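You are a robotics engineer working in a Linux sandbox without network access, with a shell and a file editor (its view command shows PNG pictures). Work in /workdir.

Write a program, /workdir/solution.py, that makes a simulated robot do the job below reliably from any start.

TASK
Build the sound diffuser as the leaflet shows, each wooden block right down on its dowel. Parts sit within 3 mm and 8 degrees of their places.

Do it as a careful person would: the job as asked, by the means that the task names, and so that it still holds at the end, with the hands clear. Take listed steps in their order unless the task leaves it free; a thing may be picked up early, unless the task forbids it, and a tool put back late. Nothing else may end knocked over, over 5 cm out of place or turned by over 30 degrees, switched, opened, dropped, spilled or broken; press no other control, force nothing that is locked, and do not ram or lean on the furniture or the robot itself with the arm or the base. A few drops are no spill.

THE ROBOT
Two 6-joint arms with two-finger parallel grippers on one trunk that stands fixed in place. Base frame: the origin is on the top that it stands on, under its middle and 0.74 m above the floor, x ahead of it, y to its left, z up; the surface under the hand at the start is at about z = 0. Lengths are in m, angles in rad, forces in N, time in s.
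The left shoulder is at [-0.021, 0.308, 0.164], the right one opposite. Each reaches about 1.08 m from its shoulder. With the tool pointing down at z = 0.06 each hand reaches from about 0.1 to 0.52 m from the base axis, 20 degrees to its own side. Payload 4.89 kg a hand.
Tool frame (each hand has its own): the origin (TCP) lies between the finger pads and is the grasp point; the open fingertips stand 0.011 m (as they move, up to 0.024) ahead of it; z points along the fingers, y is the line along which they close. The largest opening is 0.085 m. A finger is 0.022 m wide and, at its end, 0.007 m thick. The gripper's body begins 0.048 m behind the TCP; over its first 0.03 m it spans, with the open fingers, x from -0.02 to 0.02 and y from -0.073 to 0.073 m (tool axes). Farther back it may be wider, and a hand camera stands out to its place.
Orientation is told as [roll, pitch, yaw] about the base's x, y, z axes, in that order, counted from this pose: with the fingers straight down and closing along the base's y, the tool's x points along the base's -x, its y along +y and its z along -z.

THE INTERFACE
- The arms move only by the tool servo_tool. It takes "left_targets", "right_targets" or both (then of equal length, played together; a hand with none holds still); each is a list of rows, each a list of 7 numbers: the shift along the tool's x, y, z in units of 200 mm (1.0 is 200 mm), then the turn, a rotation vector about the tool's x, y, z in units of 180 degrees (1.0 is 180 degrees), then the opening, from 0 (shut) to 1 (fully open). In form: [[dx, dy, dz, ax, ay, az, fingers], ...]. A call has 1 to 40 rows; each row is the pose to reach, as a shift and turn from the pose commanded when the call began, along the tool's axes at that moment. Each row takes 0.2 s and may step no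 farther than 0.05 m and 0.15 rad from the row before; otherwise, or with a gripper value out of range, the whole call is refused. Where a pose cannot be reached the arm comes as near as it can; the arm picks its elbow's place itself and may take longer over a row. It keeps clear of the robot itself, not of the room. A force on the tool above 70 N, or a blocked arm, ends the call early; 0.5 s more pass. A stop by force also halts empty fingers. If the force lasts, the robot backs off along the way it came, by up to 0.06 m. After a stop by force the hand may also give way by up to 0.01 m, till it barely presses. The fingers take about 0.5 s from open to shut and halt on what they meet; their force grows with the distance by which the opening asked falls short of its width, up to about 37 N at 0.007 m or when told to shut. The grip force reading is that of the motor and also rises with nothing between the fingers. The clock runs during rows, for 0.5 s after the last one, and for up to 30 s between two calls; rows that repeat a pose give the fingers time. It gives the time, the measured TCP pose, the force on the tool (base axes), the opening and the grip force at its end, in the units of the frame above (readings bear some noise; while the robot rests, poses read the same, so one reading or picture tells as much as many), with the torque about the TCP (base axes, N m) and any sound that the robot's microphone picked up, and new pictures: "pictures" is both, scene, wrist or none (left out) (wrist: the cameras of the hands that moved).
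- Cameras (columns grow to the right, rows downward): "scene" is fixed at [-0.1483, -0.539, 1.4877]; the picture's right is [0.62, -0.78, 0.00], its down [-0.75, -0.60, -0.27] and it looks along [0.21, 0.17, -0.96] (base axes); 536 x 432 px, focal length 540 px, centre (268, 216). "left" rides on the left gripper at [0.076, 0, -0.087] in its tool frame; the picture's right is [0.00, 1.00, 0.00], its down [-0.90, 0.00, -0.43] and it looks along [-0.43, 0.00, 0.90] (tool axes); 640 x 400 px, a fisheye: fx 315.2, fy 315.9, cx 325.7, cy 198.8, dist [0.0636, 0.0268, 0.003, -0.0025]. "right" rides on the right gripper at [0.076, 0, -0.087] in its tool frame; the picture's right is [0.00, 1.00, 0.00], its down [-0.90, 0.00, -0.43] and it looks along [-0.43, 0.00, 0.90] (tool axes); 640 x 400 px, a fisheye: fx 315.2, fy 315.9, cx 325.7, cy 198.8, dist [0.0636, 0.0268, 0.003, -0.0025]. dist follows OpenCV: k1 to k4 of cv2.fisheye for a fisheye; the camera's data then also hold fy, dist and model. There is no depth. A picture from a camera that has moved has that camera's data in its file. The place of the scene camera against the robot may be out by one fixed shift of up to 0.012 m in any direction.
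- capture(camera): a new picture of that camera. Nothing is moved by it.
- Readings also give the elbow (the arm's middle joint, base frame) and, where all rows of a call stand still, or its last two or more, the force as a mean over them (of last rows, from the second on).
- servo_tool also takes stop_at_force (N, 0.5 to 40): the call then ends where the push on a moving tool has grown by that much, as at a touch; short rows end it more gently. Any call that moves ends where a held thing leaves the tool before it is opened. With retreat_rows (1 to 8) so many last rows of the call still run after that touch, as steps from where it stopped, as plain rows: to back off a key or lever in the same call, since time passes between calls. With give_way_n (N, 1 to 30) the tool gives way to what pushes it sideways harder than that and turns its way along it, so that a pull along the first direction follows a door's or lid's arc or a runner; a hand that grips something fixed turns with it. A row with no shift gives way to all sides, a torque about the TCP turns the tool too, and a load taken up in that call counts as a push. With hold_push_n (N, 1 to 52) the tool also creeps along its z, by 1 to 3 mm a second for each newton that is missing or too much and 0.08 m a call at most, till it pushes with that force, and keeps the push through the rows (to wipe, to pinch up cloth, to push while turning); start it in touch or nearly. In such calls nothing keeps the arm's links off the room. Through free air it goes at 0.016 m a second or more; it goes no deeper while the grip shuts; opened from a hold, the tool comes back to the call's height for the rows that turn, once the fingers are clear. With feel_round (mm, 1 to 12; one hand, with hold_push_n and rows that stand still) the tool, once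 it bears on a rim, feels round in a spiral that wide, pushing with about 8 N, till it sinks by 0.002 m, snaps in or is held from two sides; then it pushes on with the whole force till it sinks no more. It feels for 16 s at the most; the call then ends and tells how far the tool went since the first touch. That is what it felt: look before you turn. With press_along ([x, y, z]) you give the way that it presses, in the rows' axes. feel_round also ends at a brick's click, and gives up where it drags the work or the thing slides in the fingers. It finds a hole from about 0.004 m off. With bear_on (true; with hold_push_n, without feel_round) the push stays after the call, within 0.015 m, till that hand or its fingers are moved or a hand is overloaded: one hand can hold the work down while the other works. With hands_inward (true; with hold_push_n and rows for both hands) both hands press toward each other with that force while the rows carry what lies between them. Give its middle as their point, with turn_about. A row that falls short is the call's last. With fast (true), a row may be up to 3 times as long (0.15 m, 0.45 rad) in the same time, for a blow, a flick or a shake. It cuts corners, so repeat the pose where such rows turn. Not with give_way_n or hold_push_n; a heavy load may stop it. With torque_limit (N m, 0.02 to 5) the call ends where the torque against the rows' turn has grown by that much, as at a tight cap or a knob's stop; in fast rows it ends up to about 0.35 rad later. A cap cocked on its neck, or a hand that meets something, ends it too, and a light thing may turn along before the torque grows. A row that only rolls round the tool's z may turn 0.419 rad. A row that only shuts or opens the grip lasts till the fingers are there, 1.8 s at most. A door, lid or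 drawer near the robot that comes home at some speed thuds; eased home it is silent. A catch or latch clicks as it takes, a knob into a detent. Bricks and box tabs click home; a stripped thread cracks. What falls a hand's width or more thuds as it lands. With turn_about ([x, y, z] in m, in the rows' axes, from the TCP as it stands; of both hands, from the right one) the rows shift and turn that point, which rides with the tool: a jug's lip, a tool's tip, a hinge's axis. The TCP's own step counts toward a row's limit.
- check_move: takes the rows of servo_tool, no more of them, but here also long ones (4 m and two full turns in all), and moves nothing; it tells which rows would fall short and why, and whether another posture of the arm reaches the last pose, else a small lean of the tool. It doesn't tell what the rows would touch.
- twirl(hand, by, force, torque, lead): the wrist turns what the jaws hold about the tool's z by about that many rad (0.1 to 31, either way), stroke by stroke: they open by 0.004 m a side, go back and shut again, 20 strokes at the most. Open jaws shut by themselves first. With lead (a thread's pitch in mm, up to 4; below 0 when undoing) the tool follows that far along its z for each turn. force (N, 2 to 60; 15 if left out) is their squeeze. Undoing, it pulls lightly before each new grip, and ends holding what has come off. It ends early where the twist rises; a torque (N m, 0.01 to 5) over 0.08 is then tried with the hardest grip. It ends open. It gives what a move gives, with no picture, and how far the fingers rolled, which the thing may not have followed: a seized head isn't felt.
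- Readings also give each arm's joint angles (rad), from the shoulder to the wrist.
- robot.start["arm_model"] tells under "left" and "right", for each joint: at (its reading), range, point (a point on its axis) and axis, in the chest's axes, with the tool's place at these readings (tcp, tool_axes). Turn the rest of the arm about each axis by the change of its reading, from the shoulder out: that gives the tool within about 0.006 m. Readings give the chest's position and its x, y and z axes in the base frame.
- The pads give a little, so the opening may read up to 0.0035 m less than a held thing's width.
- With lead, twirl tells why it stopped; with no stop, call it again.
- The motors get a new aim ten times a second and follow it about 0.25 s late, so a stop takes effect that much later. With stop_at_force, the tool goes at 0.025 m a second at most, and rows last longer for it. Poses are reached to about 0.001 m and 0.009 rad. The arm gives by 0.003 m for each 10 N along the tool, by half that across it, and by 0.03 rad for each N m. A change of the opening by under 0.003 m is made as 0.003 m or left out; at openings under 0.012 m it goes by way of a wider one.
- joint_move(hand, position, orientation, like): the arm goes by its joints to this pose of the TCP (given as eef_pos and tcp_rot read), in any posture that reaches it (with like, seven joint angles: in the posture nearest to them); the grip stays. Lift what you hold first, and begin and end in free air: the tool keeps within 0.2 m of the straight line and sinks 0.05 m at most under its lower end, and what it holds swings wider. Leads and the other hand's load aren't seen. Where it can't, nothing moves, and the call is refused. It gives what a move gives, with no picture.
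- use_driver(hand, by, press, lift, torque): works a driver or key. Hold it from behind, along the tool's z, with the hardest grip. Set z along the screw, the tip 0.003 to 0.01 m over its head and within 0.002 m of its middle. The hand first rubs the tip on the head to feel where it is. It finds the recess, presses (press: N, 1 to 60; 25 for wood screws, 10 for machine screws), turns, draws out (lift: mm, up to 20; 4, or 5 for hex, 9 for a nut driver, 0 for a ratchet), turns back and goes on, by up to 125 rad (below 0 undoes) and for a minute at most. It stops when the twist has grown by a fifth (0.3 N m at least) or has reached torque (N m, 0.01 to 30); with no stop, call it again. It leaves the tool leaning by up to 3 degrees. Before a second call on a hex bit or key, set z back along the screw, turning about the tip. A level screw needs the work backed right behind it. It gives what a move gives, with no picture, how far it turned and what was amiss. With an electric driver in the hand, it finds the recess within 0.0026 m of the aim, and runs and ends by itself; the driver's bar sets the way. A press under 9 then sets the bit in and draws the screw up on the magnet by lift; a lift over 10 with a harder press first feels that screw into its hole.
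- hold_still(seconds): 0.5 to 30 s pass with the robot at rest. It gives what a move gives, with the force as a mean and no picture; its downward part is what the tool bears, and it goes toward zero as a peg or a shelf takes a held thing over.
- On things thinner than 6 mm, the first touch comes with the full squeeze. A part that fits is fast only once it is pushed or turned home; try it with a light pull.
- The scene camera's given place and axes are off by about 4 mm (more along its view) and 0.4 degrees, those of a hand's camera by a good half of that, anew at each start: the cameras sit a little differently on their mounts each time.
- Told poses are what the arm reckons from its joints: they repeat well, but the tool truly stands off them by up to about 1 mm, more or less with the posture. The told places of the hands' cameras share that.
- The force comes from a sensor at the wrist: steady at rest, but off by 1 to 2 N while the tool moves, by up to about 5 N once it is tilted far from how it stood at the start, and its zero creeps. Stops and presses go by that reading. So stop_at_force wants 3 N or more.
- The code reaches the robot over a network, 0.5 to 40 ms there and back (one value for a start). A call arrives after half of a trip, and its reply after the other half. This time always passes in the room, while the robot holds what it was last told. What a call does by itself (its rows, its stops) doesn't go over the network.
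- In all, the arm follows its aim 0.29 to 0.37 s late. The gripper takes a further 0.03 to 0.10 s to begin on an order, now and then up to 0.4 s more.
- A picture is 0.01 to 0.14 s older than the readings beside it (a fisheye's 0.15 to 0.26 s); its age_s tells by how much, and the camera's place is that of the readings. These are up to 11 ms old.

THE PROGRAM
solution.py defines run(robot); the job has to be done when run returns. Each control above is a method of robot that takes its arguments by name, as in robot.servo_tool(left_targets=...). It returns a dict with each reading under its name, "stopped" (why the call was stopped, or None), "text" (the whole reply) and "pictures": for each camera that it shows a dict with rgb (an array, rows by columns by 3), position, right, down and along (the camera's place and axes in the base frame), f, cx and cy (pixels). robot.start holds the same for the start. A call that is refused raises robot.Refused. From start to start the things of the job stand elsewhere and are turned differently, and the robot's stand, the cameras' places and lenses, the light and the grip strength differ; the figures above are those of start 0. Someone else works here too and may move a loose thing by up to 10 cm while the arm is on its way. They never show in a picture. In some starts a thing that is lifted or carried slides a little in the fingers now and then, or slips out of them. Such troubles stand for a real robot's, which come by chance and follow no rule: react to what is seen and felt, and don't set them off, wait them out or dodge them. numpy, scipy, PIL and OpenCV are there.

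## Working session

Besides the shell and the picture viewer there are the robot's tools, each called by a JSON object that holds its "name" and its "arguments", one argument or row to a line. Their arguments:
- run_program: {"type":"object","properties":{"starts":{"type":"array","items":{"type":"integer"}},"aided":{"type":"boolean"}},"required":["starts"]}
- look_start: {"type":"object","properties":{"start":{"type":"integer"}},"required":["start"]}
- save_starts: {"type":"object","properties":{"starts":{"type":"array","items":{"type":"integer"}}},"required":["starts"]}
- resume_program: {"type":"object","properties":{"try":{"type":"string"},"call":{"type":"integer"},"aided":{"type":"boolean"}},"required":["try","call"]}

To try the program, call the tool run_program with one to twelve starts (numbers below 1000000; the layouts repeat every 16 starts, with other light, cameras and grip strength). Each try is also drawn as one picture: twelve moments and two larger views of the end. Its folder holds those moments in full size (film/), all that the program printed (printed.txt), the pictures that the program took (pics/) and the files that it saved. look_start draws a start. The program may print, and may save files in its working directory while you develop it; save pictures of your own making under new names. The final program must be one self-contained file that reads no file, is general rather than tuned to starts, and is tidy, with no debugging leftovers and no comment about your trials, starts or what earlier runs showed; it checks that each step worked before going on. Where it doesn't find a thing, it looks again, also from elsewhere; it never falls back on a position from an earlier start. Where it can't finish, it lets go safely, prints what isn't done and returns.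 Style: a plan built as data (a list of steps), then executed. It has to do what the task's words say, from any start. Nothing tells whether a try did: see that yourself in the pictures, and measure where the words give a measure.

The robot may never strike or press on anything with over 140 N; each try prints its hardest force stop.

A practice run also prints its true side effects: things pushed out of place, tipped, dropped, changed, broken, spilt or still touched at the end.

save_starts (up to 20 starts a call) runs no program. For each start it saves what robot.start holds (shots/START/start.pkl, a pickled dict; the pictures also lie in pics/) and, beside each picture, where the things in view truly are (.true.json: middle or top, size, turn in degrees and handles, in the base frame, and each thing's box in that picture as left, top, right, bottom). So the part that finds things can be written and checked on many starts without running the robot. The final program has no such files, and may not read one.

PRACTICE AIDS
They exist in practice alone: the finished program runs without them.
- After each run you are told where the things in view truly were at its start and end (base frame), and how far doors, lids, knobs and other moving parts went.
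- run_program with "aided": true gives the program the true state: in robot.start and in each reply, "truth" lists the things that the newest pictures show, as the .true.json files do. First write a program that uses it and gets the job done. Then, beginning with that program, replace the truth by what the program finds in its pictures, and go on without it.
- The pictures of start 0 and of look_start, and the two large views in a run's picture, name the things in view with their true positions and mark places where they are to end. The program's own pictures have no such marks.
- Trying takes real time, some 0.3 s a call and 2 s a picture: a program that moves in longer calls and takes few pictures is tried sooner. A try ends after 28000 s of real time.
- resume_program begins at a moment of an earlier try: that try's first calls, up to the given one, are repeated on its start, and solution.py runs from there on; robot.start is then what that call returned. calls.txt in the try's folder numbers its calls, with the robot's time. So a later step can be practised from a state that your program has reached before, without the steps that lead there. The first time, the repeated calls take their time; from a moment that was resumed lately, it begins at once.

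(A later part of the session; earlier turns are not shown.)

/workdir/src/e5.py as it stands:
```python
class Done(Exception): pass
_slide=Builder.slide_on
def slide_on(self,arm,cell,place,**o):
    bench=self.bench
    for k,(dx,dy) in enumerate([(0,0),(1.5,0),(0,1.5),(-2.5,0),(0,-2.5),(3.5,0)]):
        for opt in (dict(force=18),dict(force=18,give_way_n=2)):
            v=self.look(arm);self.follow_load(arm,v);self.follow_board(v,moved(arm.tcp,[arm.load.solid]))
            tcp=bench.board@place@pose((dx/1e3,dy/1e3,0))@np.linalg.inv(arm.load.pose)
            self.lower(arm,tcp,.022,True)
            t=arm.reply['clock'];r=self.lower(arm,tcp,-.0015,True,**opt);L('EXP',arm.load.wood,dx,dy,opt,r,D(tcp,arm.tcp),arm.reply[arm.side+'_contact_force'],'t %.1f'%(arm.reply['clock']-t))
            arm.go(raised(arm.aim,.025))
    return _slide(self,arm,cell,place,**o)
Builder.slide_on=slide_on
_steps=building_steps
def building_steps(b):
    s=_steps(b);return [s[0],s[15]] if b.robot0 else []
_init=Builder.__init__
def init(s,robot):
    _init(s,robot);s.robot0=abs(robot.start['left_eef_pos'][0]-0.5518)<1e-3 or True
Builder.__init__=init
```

```bash
cd /workdir
cat o0; for s in 3 8; do grep -E "EXP" runs/010_start$s/log.txt | sed "s/'force': 18//; s/'give_way_n': 2/GW/; s/ mrad//" | cut -c12-110; done
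```

```text
0 m m m m-2 p> c-2> m-4 c c c c-2 c-6 p p p p p w w w w w-2 rows 1123 t 12
2 m m-2 m-2 c> m+8 p> p-2> m-4 c c-6 c c-2 c-6 p-2 p p p p w w-6 w w-4 w-6 rows 1053 t 19
5 m m-2 m m-2 m-4 c c-2 c c-2 c-4 p p p-4 p p-4 w-4 w-6 w w-4 w-10> w-4 rows 1166 t 7
6 m m m-2 m-4 m+4 c c c c-4 c+6 p p p p p-2 w w w w w rows 851 t 7
10 m m m-2 mL-4> m+2 p> c-2> m-4 c c c-2 c c> c-4 p p p p p-4 w-2 w-4 w-2 w+2 w-4 rows 1399 t 16
11 m m m+2 m-2 p> p> c+2> m-4 c-2 c c c w> c-2 p p p p w> p+2 w w-2 w w+8> w w-10> w-4 rows 1207 t 31
12 m+2 m m-2 m+2 p> w> m+4 c c-4 c c+2 c-2 p p-2 p p w> p-4 w w w-2 w [rest 0.3] NOROUTE1 walnut NOROUTE1 walnut NOROUTE1 walnut NOROUTE1 walnut FAIL walnut (1, 2)
14 m m-2 m mL cL> mL-2 cL cL cL cL c-2 p p p p p w w w w w rows 1291 t 11
maple 0 0 {} True [0.0 0.1 -0.2 mm 1 4 -2] [-0.3, 0.0, 4.4] t 1.8
maple 0 0 {, GW} True [0.1 0.2 -0.5 mm -0 -5 -3] [-1.2, 0.9, 6.3] t 1.7
maple 1.5 0 {} True [0.4 -0.1 -0.7 mm -2 2 0] [1.3, 2.0, 3.4] t 1.8
maple 1.5 0 {, GW} True [0.7 0.2 -0.4 mm -0 -3 -2] [-2.6, 0.4, 6.5] t 1.7
maple 0 1.5 {} True [0.0 -1.0 -0.3 mm -1 -2 4] [0.1, 0.1, 0.5] t 2.0
maple 0 1.5 {, GW} False [-0.3 -0.1 -11.4 mm 11 4 -4] [-0.5, -0.3, 0.3] t 1.6
maple -2.5 0 {} True [-0.1 -0.4 -0.6 mm -2 -1 -6] [0.6, -0.9, 5.4] t 1.8
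maple -2.5 0 {, GW} True [-0.7 -0.2 -0.4 mm 3 -2 1] [-0.2, -0.2, 0.9] t 1.9
maple 0 -2.5 {} True [0.5 0.3 -0.2 mm -5 0 -2] [1.3, 1.7, 2.8] t 1.8
maple 0 -2.5 {, GW} True [0.3 0.6 -0.3 mm -5 -3 6] [0.1, 1.5, 4.7] t 1.8
maple 3.5 0 {} False [-0.1 -0.1 -14.4 mm 4 -3 1] [0.6, -0.1, 1.2] t 1.4
maple 3.5 0 {, GW} False [0.7 0.6 -13.7 mm 3 1 0] [-1.0, 0.0, -0.1] t 1.5
walnut 0 0 {} True [-0.4 -0.1 0.5 mm -5 -3 -1] [-0.5, -1.1, 0.8] t 1.8
walnut 0 0 {, GW} True [0.5 0.4 1.2 mm 1 -3 1] [-1.0, -1.0, 0.2] t 1.8
walnut 1.5 0 {} True [0.8 -0.0 0.8 mm 1 -3 3] [-0.1, 0.0, 0.9] t 1.8
walnut 1.5 0 {, GW} True [-0.1 0.0 0.6 mm -1 2 -2] [-0.6, 0.6, 0.9] t 1.8
walnut 0 1.5 {} True [-0.5 -0.8 0.8 mm 0 -3 -2] [-0.9, -0.3, 0.7] t 1.8
walnut 0 1.5 {, GW} True [-0.5 0.1 1.0 mm 11 5 -3] [-2.8, 0.7, 0.9] t 1.8
walnut -2.5 0 {} True [0.1 0.2 0.4 mm 3 -6 -3] [-0.5, -1.8, 0.2] t 1.7
walnut -2.5 0 {, GW} True [-0.1 0.1 0.4 mm 4 -10 4] [-1.2, -3.0, 1.9] t 1.7
walnut 0 -2.5 {} False [0.2 -0.3 -13.1 mm 7 -5 -1] [-0.3, -0.2, 1.2] t 1.6
walnut 0 -2.5 {, GW} True [-0.2 1.4 0.7 mm -6 -2 -0] [1.0, -1.4, 3.8] t 1.8
walnut 3.5 0 {} True [-0.0 -0.4 0.8 mm -2 11 1] [-0.1, 2.6, 0.6] t 1.7
walnut 3.5 0 {, GW} False [-0.7 1.2 -12.7 mm 3 -2 3] [0.1, -1.0, 0.9] t 1.6
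maple 0 0 {} True [0.6 -0.1 0.1 mm -1 0 1] [-0.2, 0.9, 3.8] t 1.9
maple 0 0 {, GW} False [0.1 0.1 -11.0 mm -4 -4 -1] [-0.2, 0.2, -0.3] t 1.6
maple 1.5 0 {} False [0.9 0.8 -11.4 mm 1 3 -3] [-0.3, 0.5, 0.4] t 1.8
maple 1.5 0 {, GW} False [0.5 0.3 -10.7 mm -2 1 -1] [-0.3, 0.1, 0.2] t 1.6
maple 0 1.5 {} False [-0.0 0.2 -11.4 mm 0 4 -1] [-0.4, 0.0, 0.1] t 1.8
maple 0 1.5 {, GW} False [0.1 -0.4 -10.9 mm -1 -0 0] [-1.1, 0.1, -0.2] t 1.6
maple -2.5 0 {} False [-1.5 0.5 -10.9 mm -1 -8 3] [0.3, -2.6, 1.7] t 1.8
maple -2.5 0 {, GW} False [-1.5 0.4 -11.3 mm -2 -3 1] [-0.3, 0.1, 1.9] t 1.6
maple 0 -2.5 {} True [0.6 0.9 -0.9 mm -5 0 4] [0.2, 1.6, 6.4] t 1.8
maple 0 -2.5 {, GW} True [-0.1 0.8 -0.7 mm -6 -2 -1] [-0.5, 2.2, 6.3] t 1.9
maple 3.5 0 {} False [-0.2 0.3 -12.9 mm -2 -4 3] [-0.1, 0.2, -0.1] t 1.7
maple 3.5 0 {, GW} False [-0.7 -0.2 -13.2 mm 1 -1 3] [0.3, 0.1, 2.3] t 1.5
walnut 0 0 {} True [0.1 -0.5 0.2 mm 1 0 -2] [0.0, 0.9, 2.2] t 1.8
walnut 0 0 {, GW} True [-0.3 0.1 0.2 mm 3 -2 2] [-1.1, 0.5, 3.1] t 1.8
walnut 1.5 0 {} True [0.4 -0.3 0.2 mm 3 4 -1] [-1.4, 2.3, 3.6] t 1.8
walnut 1.5 0 {, GW} True [0.9 -0.1 0.2 mm 2 -0 -4] [-0.5, 1.3, 2.9] t 1.8
walnut 0 1.5 {} True [-0.2 -0.9 0.4 mm 3 -1 3] [-2.4, 0.9, 4.2] t 1.8
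walnut 0 1.5 {, GW} True [0.3 0.2 0.5 mm 12 1 4] [-3.6, 0.3, 2.8] t 1.8
walnut -2.5 0 {} True [-0.3 -0.2 0.9 mm -3 -8 -3] [-0.2, -2.5, 1.6] t 1.8
walnut -2.5 0 {, GW} True [-0.5 -0.2 -0.1 mm 2 -6 -4] [-0.4, -2.9, 3.6] t 1.8
walnut 0 -2.5 {} True [-0.1 0.8 0.4 mm -6 0 -4] [2.5, 0.5, 1.6] t 1.8
walnut 0 -2.5 {, GW} True [-0.5 0.9 0.6 mm -8 -3 -2] [2.5, -0.3, 0.3] t 1.8
walnut 3.5 0 {} False [-0.6 0.4 -12.1 mm 1 1 4] [-0.2, -0.2, -0.4] t 1.8
walnut 3.5 0 {, GW} False [-0.6 0.4 -12.0 mm 6 5 -2] [-0.4, 0.2, -0.2] t 1.7
```

```bash
cd /workdir && sed -n '/PICK/,$p' runs/010_start13/log.txt | sed "s/stopped in row/row/; s/the force on the tool changed.*//" | cut -c1-130 | head -34
```

```text
 138.4 PICK right maple (0.1297 -0.6847 0.0150 y173.7) tilt 0.0 -> (1, 3) (0.3883 -0.3576 0.0330 y-89.8)
 144.1   view 14 right (0.1300 -0.6846 0.1759 y-6.5) cpu 18
 150.4   view 15 right (0.1298 -0.6843 0.0678 y-6.5) cpu 18
 152.9    lower True h 0.0000 dz -0.3 [0.2, 0.6, 0.1] {}
 160.8   view 16 right (0.3882 -0.3569 0.1934 y90.0) cpu 19
 160.8     fit_block [0.5 -0.6 0.4 mm -1 -16 -1 mrad] 0.94 31
 160.8     fit_board [0.1 0.1 0.0 mm 0 0 0 mrad] 0.99 100
 168.3    lower True h -0.0015 dz 0.2 [-1.5, 1.2, 6.0] {'force': 18}
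 168.3 EXP maple 0 0 {'force': 18} True [-0.3 0.3 -0.2 mm -1 -4 -4 mrad] [-1.5, 1.2, 6.0] t 1.7
 170.2   view 17 right (0.3884 -0.3575 0.0735 y90.5) cpu 19
 170.2     fit_block [-0.5 0.0 0.1 mm -1 -8 5 mrad] 1.00 30
 170.2     fit_board [0.1 -0.0 0.0 mm 0 0 1 mrad] 0.99 72
 173.0    lower True h -0.0015 dz 0.2 [-1.2, 1.1, 5.7] {'force': 18, 'give_way_n': 2}
 173.0 EXP maple 0 0 {'force': 18, 'give_way_n': 2} True [0.2 -0.0 -0.2 mm -1 -2 0 mrad] [-1.2, 1.1, 5.7] t 1.8
 174.9   view 18 right (0.3885 -0.3574 0.0737 y90.0) cpu 19
 174.9     fit_block [0.3 -0.4 0.4 mm -0 -7 -1 mrad] 1.00 29
 174.9     fit_board [0.2 -0.1 0.0 mm 0 0 1 mrad] 0.97 68
 177.7    lower True h -0.0015 dz 0.5 [-1.0, 4.6, 8.0] {'force': 18}
 177.7 EXP maple 1.5 0 {'force': 18} True [0.3 0.3 -0.5 mm 2 2 2 mrad] [-1.0, 4.6, 8.0] t 1.8
 179.6   view 19 right (0.3884 -0.3590 0.0728 y90.0) cpu 19
 179.6     fit_block [-0.3 0.1 0.5 mm 1 14 -3 mrad] 1.00 29
 179.6     fit_board [0.5 -0.1 0.0 mm 0 0 -3 mrad] 0.99 68
 182.4    lower True h -0.0015 dz 0.5 [-2.4, 1.9, 8.5] {'force': 18, 'give_way_n': 2}
 182.4 EXP maple 1.5 0 {'force': 18, 'give_way_n': 2} True [0.8 0.2 -0.5 mm 3 -5 1 mrad] [-2.4, 1.9, 8.5] t 1.8
 184.3   view 20 right (0.3885 -0.3592 0.0729 y90.0) cpu 19
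 184.3     fit_block [-0.1 0.1 -0.0 mm 0 -6 -1 mrad] 1.00 29
 184.3     fit_board [0.7 -0.1 0.0 mm 0 0 -3 mrad] 1.00 73
 187.1    stop (0.3890 -0.3601 0.0599 y90.1) [0.3, 0.1, 0.1] 0.04 row 2 (right hand): 
 187.1    lower False h -0.0015 dz 10.8 [0.3, 0.1, 0.1] {'force': 18}
 187.1 EXP maple 0 1.5 {'force': 18} False [-0.4 -1.0 -10.8 mm 3 4 -2 mrad] [0.3, 0.1, 0.1] t 1.7
 188.9   view 21 right (0.3895 -0.3595 0.0858 y90.1) cpu 19
 188.9     fit_block [-0.2 0.6 1.9 mm -1 20 6 mrad] 0.93 27
 188.9     fit_board [-0.1 0.3 0.0 mm 0 0 0 mrad] 0.99 73
 192.1    stop (0.3890 -0.3593 0.0580 y89.7) [0.3, 0.5, -0.5] 0.04 row 2 (right hand): 
```

```bash
cd /workdir; ls; wc -l src/*.py; cat build.sh
```

```text
build.sh
cam.py
dev.py
m1.py
m2.py
m3.py
m4.py
mont.py
mounts.pkl
o0
o1
pics
runs
shots
sim.py
solution.py
src
start0
t1.py
t10.py
t11.py
t12.py
t13.py
t14.py
t15.py
t16.py
t17.py
t18.py
t19.py
t2.py
t20.py
t3.py
t4.py
t5.py
t6.py
t7.py
t8.py
t9.py
v
worlds.pkl
  168 src/10_geo.py
  205 src/20_arm.py
  165 src/30_see.py
  112 src/35_board.py
  109 src/38_blocks.py
  313 src/40_plan.py
  354 src/50_job.py
   62 src/arm0.py
   55 src/dbg.py
   30 src/e1.py
   44 src/e2.py
   54 src/e3.py
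   28 src/e4.py
   20 src/e5.py
 1719 total
#!/bin/bash
cd /workdir; cat src/[0-9]*.py "$@" > solution.py; python3 -c "compile(open('solution.py').read(),'s','exec')"
```

```bash
cd /workdir; cat src/10_geo.py src/20_arm.py
```

```text
"""Build the sound diffuser: twenty wooden blocks, each on its dowel, as the leaflet shows.

The hands' cameras find the board, read the leaflet's view from above and find the blocks.
The plan is a list of steps, wood by wood in the leaflet's order; each step is seen to have
worked before the next begins. Poses are 4 x 4 matrices in the base frame.
"""
from collections import namedtuple
from dataclasses import dataclass
from itertools import product

import cv2
import numpy as np
from scipy import ndimage
from scipy.optimize import least_squares, linear_sum_assignment
from scipy.spatial.transform import Rotation

# ------------------------------------------------------------------ the kit

SIDE = 0.040
EASING = 0.0013  # the radius of a block's edges
HEIGHT = {"maple": 0.030, "cherry": 0.055, "padauk": 0.080, "walnut": 0.105}  # in the leaflet's order

# The board's frame: under the middle of the dowels, with the tab toward -y.
PITCH = 0.042
CELLS = list(product(range(5), range(4)))  # (column, row); row 0 lies at the tab
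FLOOR = 0.018
DOWEL_TOP = 0.032
CHAMFER = 0.002
DOWEL_RADIUS = 0.0048
RIM = np.array([0.1135, 0.0925, 0.025])  # half length, half width, top
TAB = np.array([0.08, 0.1085, 0.02])  # half length, outer edge, top

# The leaflet's frame: on the bench under its view from above, x to the reader's right.
PAGE = ((-0.337, 0.0, -0.15), (0.084, 0.30, 0.0))  # with the stand behind it
PAGE_LEAN = 0.525
PRINT_HEIGHT = 0.072  # of the printed board's middle, along the page
PRINT_SCALE = 0.514


class Trouble(Exception):
    """Something did not go as planned."""


# ------------------------------------------------------------------ geometry

UP = np.array([0.0, 0.0, 1.0])
CORNERS = np.array([[1, 1, 1], [-1, 1, 1], [-1, -1, 1], [1, -1, 1]])
FINGERS_DOWN = np.diag([-1.0, 1.0, -1.0, 1.0])
Box = namedtuple("Box", "pose half")


def pose(shift=(0, 0, 0), turn=(0, 0, 0)):
    result = np.eye(4)
    result[:3, :3] = Rotation.from_rotvec(turn).as_matrix()
    result[:3, 3] = shift
    return result


def on_table(x, y, yaw, z=0.0):
    return pose((x, y, z), (0, 0, yaw))


def raised(frame, by):
    return pose((0, 0, by)) @ frame


def tool_pose(position, yaw, tilt=0.0):
    """Fingers down, then leant by tilt toward the camera's side."""
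    return pose(position, (0, 0, yaw)) @ FINGERS_DOWN @ pose(turn=(0, tilt, 0))


def into(frame, points):
    """Points of the base frame, in that frame."""
    return (points - frame[:3, 3]) @ frame[:3, :3]


def out_of(frame, points):
    """Points of that frame, in the base frame."""
    return points @ frame[:3, :3].T + frame[:3, 3]


def difference(start, end):
    """The shift and the turn from one pose to another, in the first one's axes."""
    step = np.linalg.inv(start) @ end
    return step[:3, 3], Rotation.from_matrix(step[:3, :3]).as_rotvec()


def yaw_of(frame):
    return np.arctan2(frame[1, 0], frame[0, 0])


def length(vectors):
    return np.linalg.norm(vectors, axis=-1)


def unit(vectors):
    return vectors / np.maximum(length(vectors), 1e-9)[..., None]


def apart(a, b):
    """The level distance between two poses."""
    return length(a[:2, 3] - b[:2, 3])


def box(frame, low, high):
    low, high = np.array(low), np.array(high)
    return Box(frame @ pose((low + high) / 2), abs(high - low) / 2)


def rod_box(start, end, radius):
    """The box round a rod with rounded ends."""
    along = unit(end - start)
    across = unit(np.cross(along, np.eye(3)[np.argmin(abs(along))]))
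    frame = pose((start + end) / 2)
    frame[:3, :3] = np.column_stack([across, np.cross(along, across), along])
    return Box(frame, np.array([0, 0, length(end - start) / 2]) + 0.9 * radius)


def moved(frame, boxes):
    return [Box(frame @ b.pose, b.half) for b in boxes]


def stacked(boxes):
    return np.array([b.pose for b in boxes]).reshape(-1, 4, 4), np.array([b.half for b in boxes]).reshape(-1, 3)


def box_gaps(poses, halves, others):
    """The gap (up to 0.05 m) from each box to the nearest of the others, by separating axes."""
    gaps = np.full(len(poses), 0.05)
    other_poses, other_halves = stacked(others)
    near = point_gaps(poses[:, :3, 3], others) < length(halves)[:, None] + 0.05
    i, j = np.nonzero(near)
    a, b = poses[i, :3, :3].transpose(0, 2, 1), other_poses[j, :3, :3].transpose(0, 2, 1)
    axes = np.concatenate([a, b, unit(np.cross(a[:, :, None], b[:, None]).reshape(-1, 9, 3))], axis=1)
    span = abs(np.einsum("nak,nk->na", axes, poses[i, :3, 3] - other_poses[j, :3, 3]))
    for sides, half in ((a, halves[i]), (b, other_halves[j])):
        span -= np.einsum("nas,ns->na", abs(axes @ sides.transpose(0, 2, 1)), half)
    np.minimum.at(gaps, i, np.where(length(axes) > 0.5, span, -1).max(axis=1))
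    return gaps


def point_gaps(points, boxes):
    """The distance from each point to each box."""
    poses, halves = stacked(boxes)
    local = (points - poses[:, None, :3, 3]) @ poses[:, :3, :3]
    return length(np.maximum(abs(local) - halves[:, None], 0)).T


def rod_gaps(points, rods):
    """The distance from each point to the nearest rod, given as (start, end, radius)."""
    gaps = []
    for start, end, radius in rods:
        axis, offset = (end - start)[..., None, :], points - start[..., None, :]
        along = np.clip((offset * axis).sum(-1) / (axis * axis).sum(-1), 0, 1)
        gaps.append(length(offset - along[..., None] * axis) - radius)
    return np.min(gaps, axis=0)


def hidden(eye, points, boxes):
    """Tell for each point whether a box stands between it and the eye."""
    poses, halves = stacked(boxes)
    start = (eye - poses[:, None, :3, 3]) @ poses[:, :3, :3]
    way = (points.reshape(-1, 3) - eye) @ poses[:, :3, :3] + 1e-12
    a, b = (-halves[:, None] - start) / way, (halves[:, None] - start) / way
    enter, leave = np.minimum(a, b).max(-1), np.maximum(a, b).min(-1)
    return ((enter < leave) & (enter > 0) & (enter < 1)).any(0).reshape(points.shape[:-1])


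# ------------------------------------------------------------------ the arms

UPPER_ARM, FOREARM, ARM_OFFSET, WRIST, HAND = 0.425, 0.392, 0.134, 0.100, 0.242
FULL_OPENING = 0.085
TRUNK = [(np.array([0.0, 0, 0.11]), np.array([-0.17, 0, 0.8]), 0.04),
         (np.array([-0.07, 0, 0.11]), np.array([0.06, 0, 0.11]), 0.03),
         (np.array([0.0, 0, 0.0]), np.array([0.0, 0, 0.06]), 0.05)]


def fingertip(opening):
    """How far ahead of the TCP the fingertips stand; they swing forward as they close."""
    return np.sqrt(0.0575 ** 2 - (opening / 2 - 0.0057) ** 2) - 0.033


def hand_boxes(opening):
    """The gripper and its camera, in the tool's frame."""
    tool, inner, tip = np.eye(4), opening / 2, fingertip(opening)
    boxes = [box(tool, (-0.04, -0.04, -0.14), (0.04, 0.04, -0.06)),
             box(tool, (0.04, -0.022, -0.125), (0.103, 0.022, -0.078)),
             box(tool, (-0.065, -0.02, -0.13), (-0.04, 0.02, -0.08))]
    for s in (-1, 1):
        boxes += [box(tool, (-0.011, s * inner, tip - 0.038), (0.011, s * (inner + 0.01), tip)),
                  box(tool, (-0.014, s * inner, tip - 0.04), (0.014, s * (inner + 0.018), tip - 0.024)),
                  box(tool, (-0.02, s * (inner - 0.004), tip - 0.062), (0.02, s * (inner + 0.031), tip - 0.04)),
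                  box(tool, (-0.02, 0, -0.1), (0.02, s * 0.071, -0.048))]
    return boxes


def tool_gaps(tcps, carried, obstacles):
    """For each tool pose, the gap between the boxes that ride on the tool and the obstacles."""
    poses, halves = stacked(carried)
    gaps = box_gaps((tcps[:, None] @ poses).reshape(-1, 4, 4), np.tile(halves, (len(tcps), 1)), obstacles)
    return gaps.reshape(len(tcps), -1).min(-1)


class Arm:
    """One arm: its kinematics, its latest readings and the pose that it was last told to take.

    Joint angles are the six that move. The left arm is the mirror image of the right one.
    """

    def __init__(self, robot, side):
        self.robot, self.side = robot, side
        model = robot.start["arm_model"][side]
        self.base = np.add(model["point"][0], robot.start["chest position"])
        self.ranges = np.delete(model["range"], 2, axis=0)
        self.mirror = np.array([1.0, -1.0 if side == "left" else 1.0, 1.0])
        self.mount = np.eye(4)  # the camera's true pose against the told one
        self.calibrated = self.resting = False
        self.load = None  # the block in the fingers, posed in the tool's frame
        self.perch = None  # while the hand is down among the kit: the pose above to go back to
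        self.note(robot.start)
        self.aim, self.opening = self.tcp, FULL_OPENING

    def note(self, reply):
        self.reply = reply
        turn = Rotation.from_euler("xyz", reply[self.side + "_tcp_rot"]).as_rotvec()
        self.tcp = pose(reply[self.side + "_eef_pos"], turn) @ FINGERS_DOWN
        self.angles = np.delete(reply[self.side + "_joint angles"], 2)
        self.width = reply[self.side + "_grip_width"]

    @property
    def holding(self):
        return abs(self.width - SIDE) < 0.004

    def boxes(self):
        """All that rides on the tool, in its frame."""
        return hand_boxes(SIDE) + [self.load.solid] if self.load else hand_boxes(self.opening)

    # kinematics, for many poses at once

    def joints_for(self, tcps):
        """The joint angles for each tool pose; not a number where there are none."""
        tcps = np.asarray(tcps)
        x, z = tcps[..., :3, 0] * self.mirror, tcps[..., :3, 2] * self.mirror
        wrist = (tcps[..., :3, 3] - self.base) * self.mirror - HAND * z
        with np.errstate(invalid="ignore"):
            pan = np.arctan2(wrist[..., 1], wrist[..., 0]) - np.arcsin(ARM_OFFSET / length(wrist[..., :2]))
            ahead = np.stack([np.cos(pan), np.sin(pan), 0 * pan], axis=-1)
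            aside = np.cross(UP, ahead)
            link = unit(np.cross(z, aside))
            r, h = ((wrist - WRIST * link) * ahead).sum(-1), (wrist - WRIST * link)[..., 2]
            elbow = np.arccos((r * r + h * h - UPPER_ARM ** 2 - FOREARM ** 2) / (2 * UPPER_ARM * FOREARM))
            lift = np.arctan2(r, h) - np.arctan2(FOREARM * np.sin(elbow), UPPER_ARM + FOREARM * np.cos(elbow))
            bend = lift + elbow - np.arctan2(-link[..., 2], (link * ahead).sum(-1))
            roll = np.arctan2((x * np.cross(link, z)).sum(-1), -(x * link).sum(-1))
            return np.stack([pan, lift, elbow, bend, np.arccos((z * aside).sum(-1)), roll], axis=-1)

    def posture(self, joints):
        """The tool poses and the links (as rods, from the base out) at these joint angles."""
        pan, lift, elbow, bend, swivel, roll = np.moveaxis(joints, -1, 0)[..., None]
        ahead = np.concatenate([np.cos(pan), np.sin(pan), 0 * pan], axis=-1)
        aside = np.cross(UP, ahead)
        link = np.cos(lift + elbow - bend) * ahead - np.sin(lift + elbow - bend) * UP
        z = np.cross(aside, link) * np.sin(swivel) + aside * np.cos(swivel)
        x = np.cross(link, z) * np.sin(roll) - link * np.cos(roll)
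        knee = UPPER_ARM * (np.cos(lift) * UP + np.sin(lift) * ahead)
        cuff = knee + FOREARM * (np.cos(lift + elbow) * UP + np.sin(lift + elbow) * ahead)
        wrist = cuff + ARM_OFFSET * aside + WRIST * link
        rods = [(0 * aside - 0.16 * UP, 0 * aside - 0.01 * UP, 0.075),
                (0.04 * aside, 0.145 * aside, 0.058),
                (0.14 * aside - 0.06 * knee, 0.14 * aside + knee, 0.062),
                (knee + 0.027 * aside, knee + 0.147 * aside, 0.055),
                (knee + 0.007 * aside, cuff + 0.007 * aside, 0.038),
                (cuff - 0.013 * aside, cuff + 0.127 * aside, 0.04),
                (wrist - 0.11 * link, wrist + 0.01 * link, 0.04),
                (wrist - 0.02 * z, wrist + 0.15 * z, 0.04)]
        x, z = x * self.mirror, z * self.mirror
        tcps = np.zeros(joints.shape[:-1] + (4, 4))
        tcps[..., :3, :] = np.stack([x, np.cross(z, x), z, wrist * self.mirror + self.base + HAND * z], axis=-1)
        tcps[..., 3, 3] = 1
        return tcps, [(a * self.mirror + self.base, b * self.mirror + self.base, r) for a, b, r in rods]

    def joints(self):
        """The joint angles at the commanded pose, with whole turns as the arm reads them."""
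        joints = self.joints_for(self.aim)
        if np.isnan(joints).any():
            return self.angles
        return joints + 2 * np.pi * np.round((self.angles - joints) / (2 * np.pi))

    def links(self):
        return self.posture(self.joints())[1]

    def body_gaps(self, joints, other_links):
        """For each posture, the room left before the arm meets the robot or a joint's end."""
        tcps, rods = self.posture(joints)
        hand = [((0, -0.045, -0.043), (0, 0.045, -0.043), 0.02), ((0.03, 0, -0.1), (0.075, 0, -0.09), 0.022),
                ((0, -0.027, 0.015), (0, 0.027, 0.015), 0.011)]
        hand = [((tcps @ (*a, 1))[:, :3], (tcps @ (*b, 1))[:, :3], r) for a, b, r in hand]
        gaps = [np.minimum(joints - self.ranges[:, 0], self.ranges[:, 1] - joints).min(-1) - 0.05,
                joints[:, 2] - 0.3,
                length(rods[-1][0][:, :2] - self.base[:2]) - ARM_OFFSET - 0.02]
        for index, (start, end, radius) in enumerate(rods[2:] + hand):
            points = np.linspace(start, end, 9, axis=1)
            gaps.append(rod_gaps(points, TRUNK).min(-1) - radius)
            gaps.append(rod_gaps(points, other_links).min(-1) - radius - 0.05)
            if index >= 3:
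                gaps.append(rod_gaps(points, rods[:3]).min(-1) - radius - (0.035 if index < 5 else 0.011))
        return np.nan_to_num(np.min(gaps, axis=0), nan=-1.0)

    def link_gaps(self, joints, obstacles):
        """For each posture, the gap between the links and the obstacles."""
        gaps = np.full(len(joints), 0.05)
        for start, end, radius in self.posture(joints)[1][1:]:
            points = np.linspace(start, end, 7, axis=1).reshape(-1, 3)
            gaps = np.minimum(gaps, point_gaps(points, obstacles).reshape(len(joints), -1).min(-1, initial=1) - radius)
        return gaps

    # motion

    def rows(self, tcps, opening):
        steps = [difference(self.aim, tcp) for tcp in tcps]
        return [[*(shift / 0.2), *(turn / np.pi), opening / FULL_OPENING] for shift, turn in steps]

    def reaches(self, tcp):
        """Ask the robot whether the tool can take this pose."""
        reply = self.robot.check_move(**{self.side + "_targets": self.rows([tcp], self.opening)})
        return "no clear posture" not in reply["text"]

    def follow(self, tcps, opening=None, **options):
        """Go through the poses, one a row. Return why the robot stopped early, if it did."""
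        self.opening = self.opening if opening is None else opening
        while tcps:
            rows, count = self.rows(tcps[:40], self.opening), 40
            count = next((n for n, row in enumerate(rows) if length(row[3:6]) > 0.8), count)
            path, tcps = [self.aim] + tcps[:count], tcps[count:]
            self.note(self.robot.servo_tool(**{self.side + "_targets": rows[:count]}, **options))
            if self.reply["stopped"]:
                way = [between for a, b in zip(path, path[1:]) for between in straight(a, b, 0.0003, 0.003)]
                self.aim = min(way, key=lambda tcp: length(np.concatenate(difference(tcp, self.tcp)) * [5, 5, 5, 1, 1, 1]))
                return self.reply["stopped"]
            self.aim = path[-1]
        return None

    def go(self, tcp):
        return self.follow(straight(self.aim, tcp))

    def grip(self, opening):
        self.follow([self.aim], opening)

    def picture(self):
        """Let the arm come to rest, take a picture, and learn from the readings where the tool really is."""
        self.follow([self.aim] * 2, pictures="wrist")
        shift, turn = difference(self.aim, self.tcp)
        self.aim = self.aim @ pose(shift, turn if length(turn) > 0.02 else turn / 4)
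        return self.reply["pictures"][self.side]


def straight(start, end, step=0.04, turn_step=0.13):
    shift, turn = difference(start, end)
    count = int(max(length(shift) / step, length(turn) / turn_step)) + 1
    return [start @ pose(shift * k / count, turn * k / count) for k in range(1, count + 1)]


def swing(arm, start, end):
    """The postures, one a row, of an eased straight move of the joints."""
    def eased(count):
        t = np.linspace(0, 1, count + 1)
        return start + (end - start) * (t - 0.5 * np.sin(2 * np.pi * t) / (2 * np.pi))[:, None]

    tcps = arm.posture(eased(40))[0]
    turns = Rotation.from_matrix(tcps[:-1, :3, :3].transpose(0, 2, 1) @ tcps[1:, :3, :3]).magnitude()
    return eased(int(40 * max(length(np.diff(tcps[:, :3, 3], axis=0)).max() / 0.047, turns.max() / 0.142)) + 1)[1:]
```

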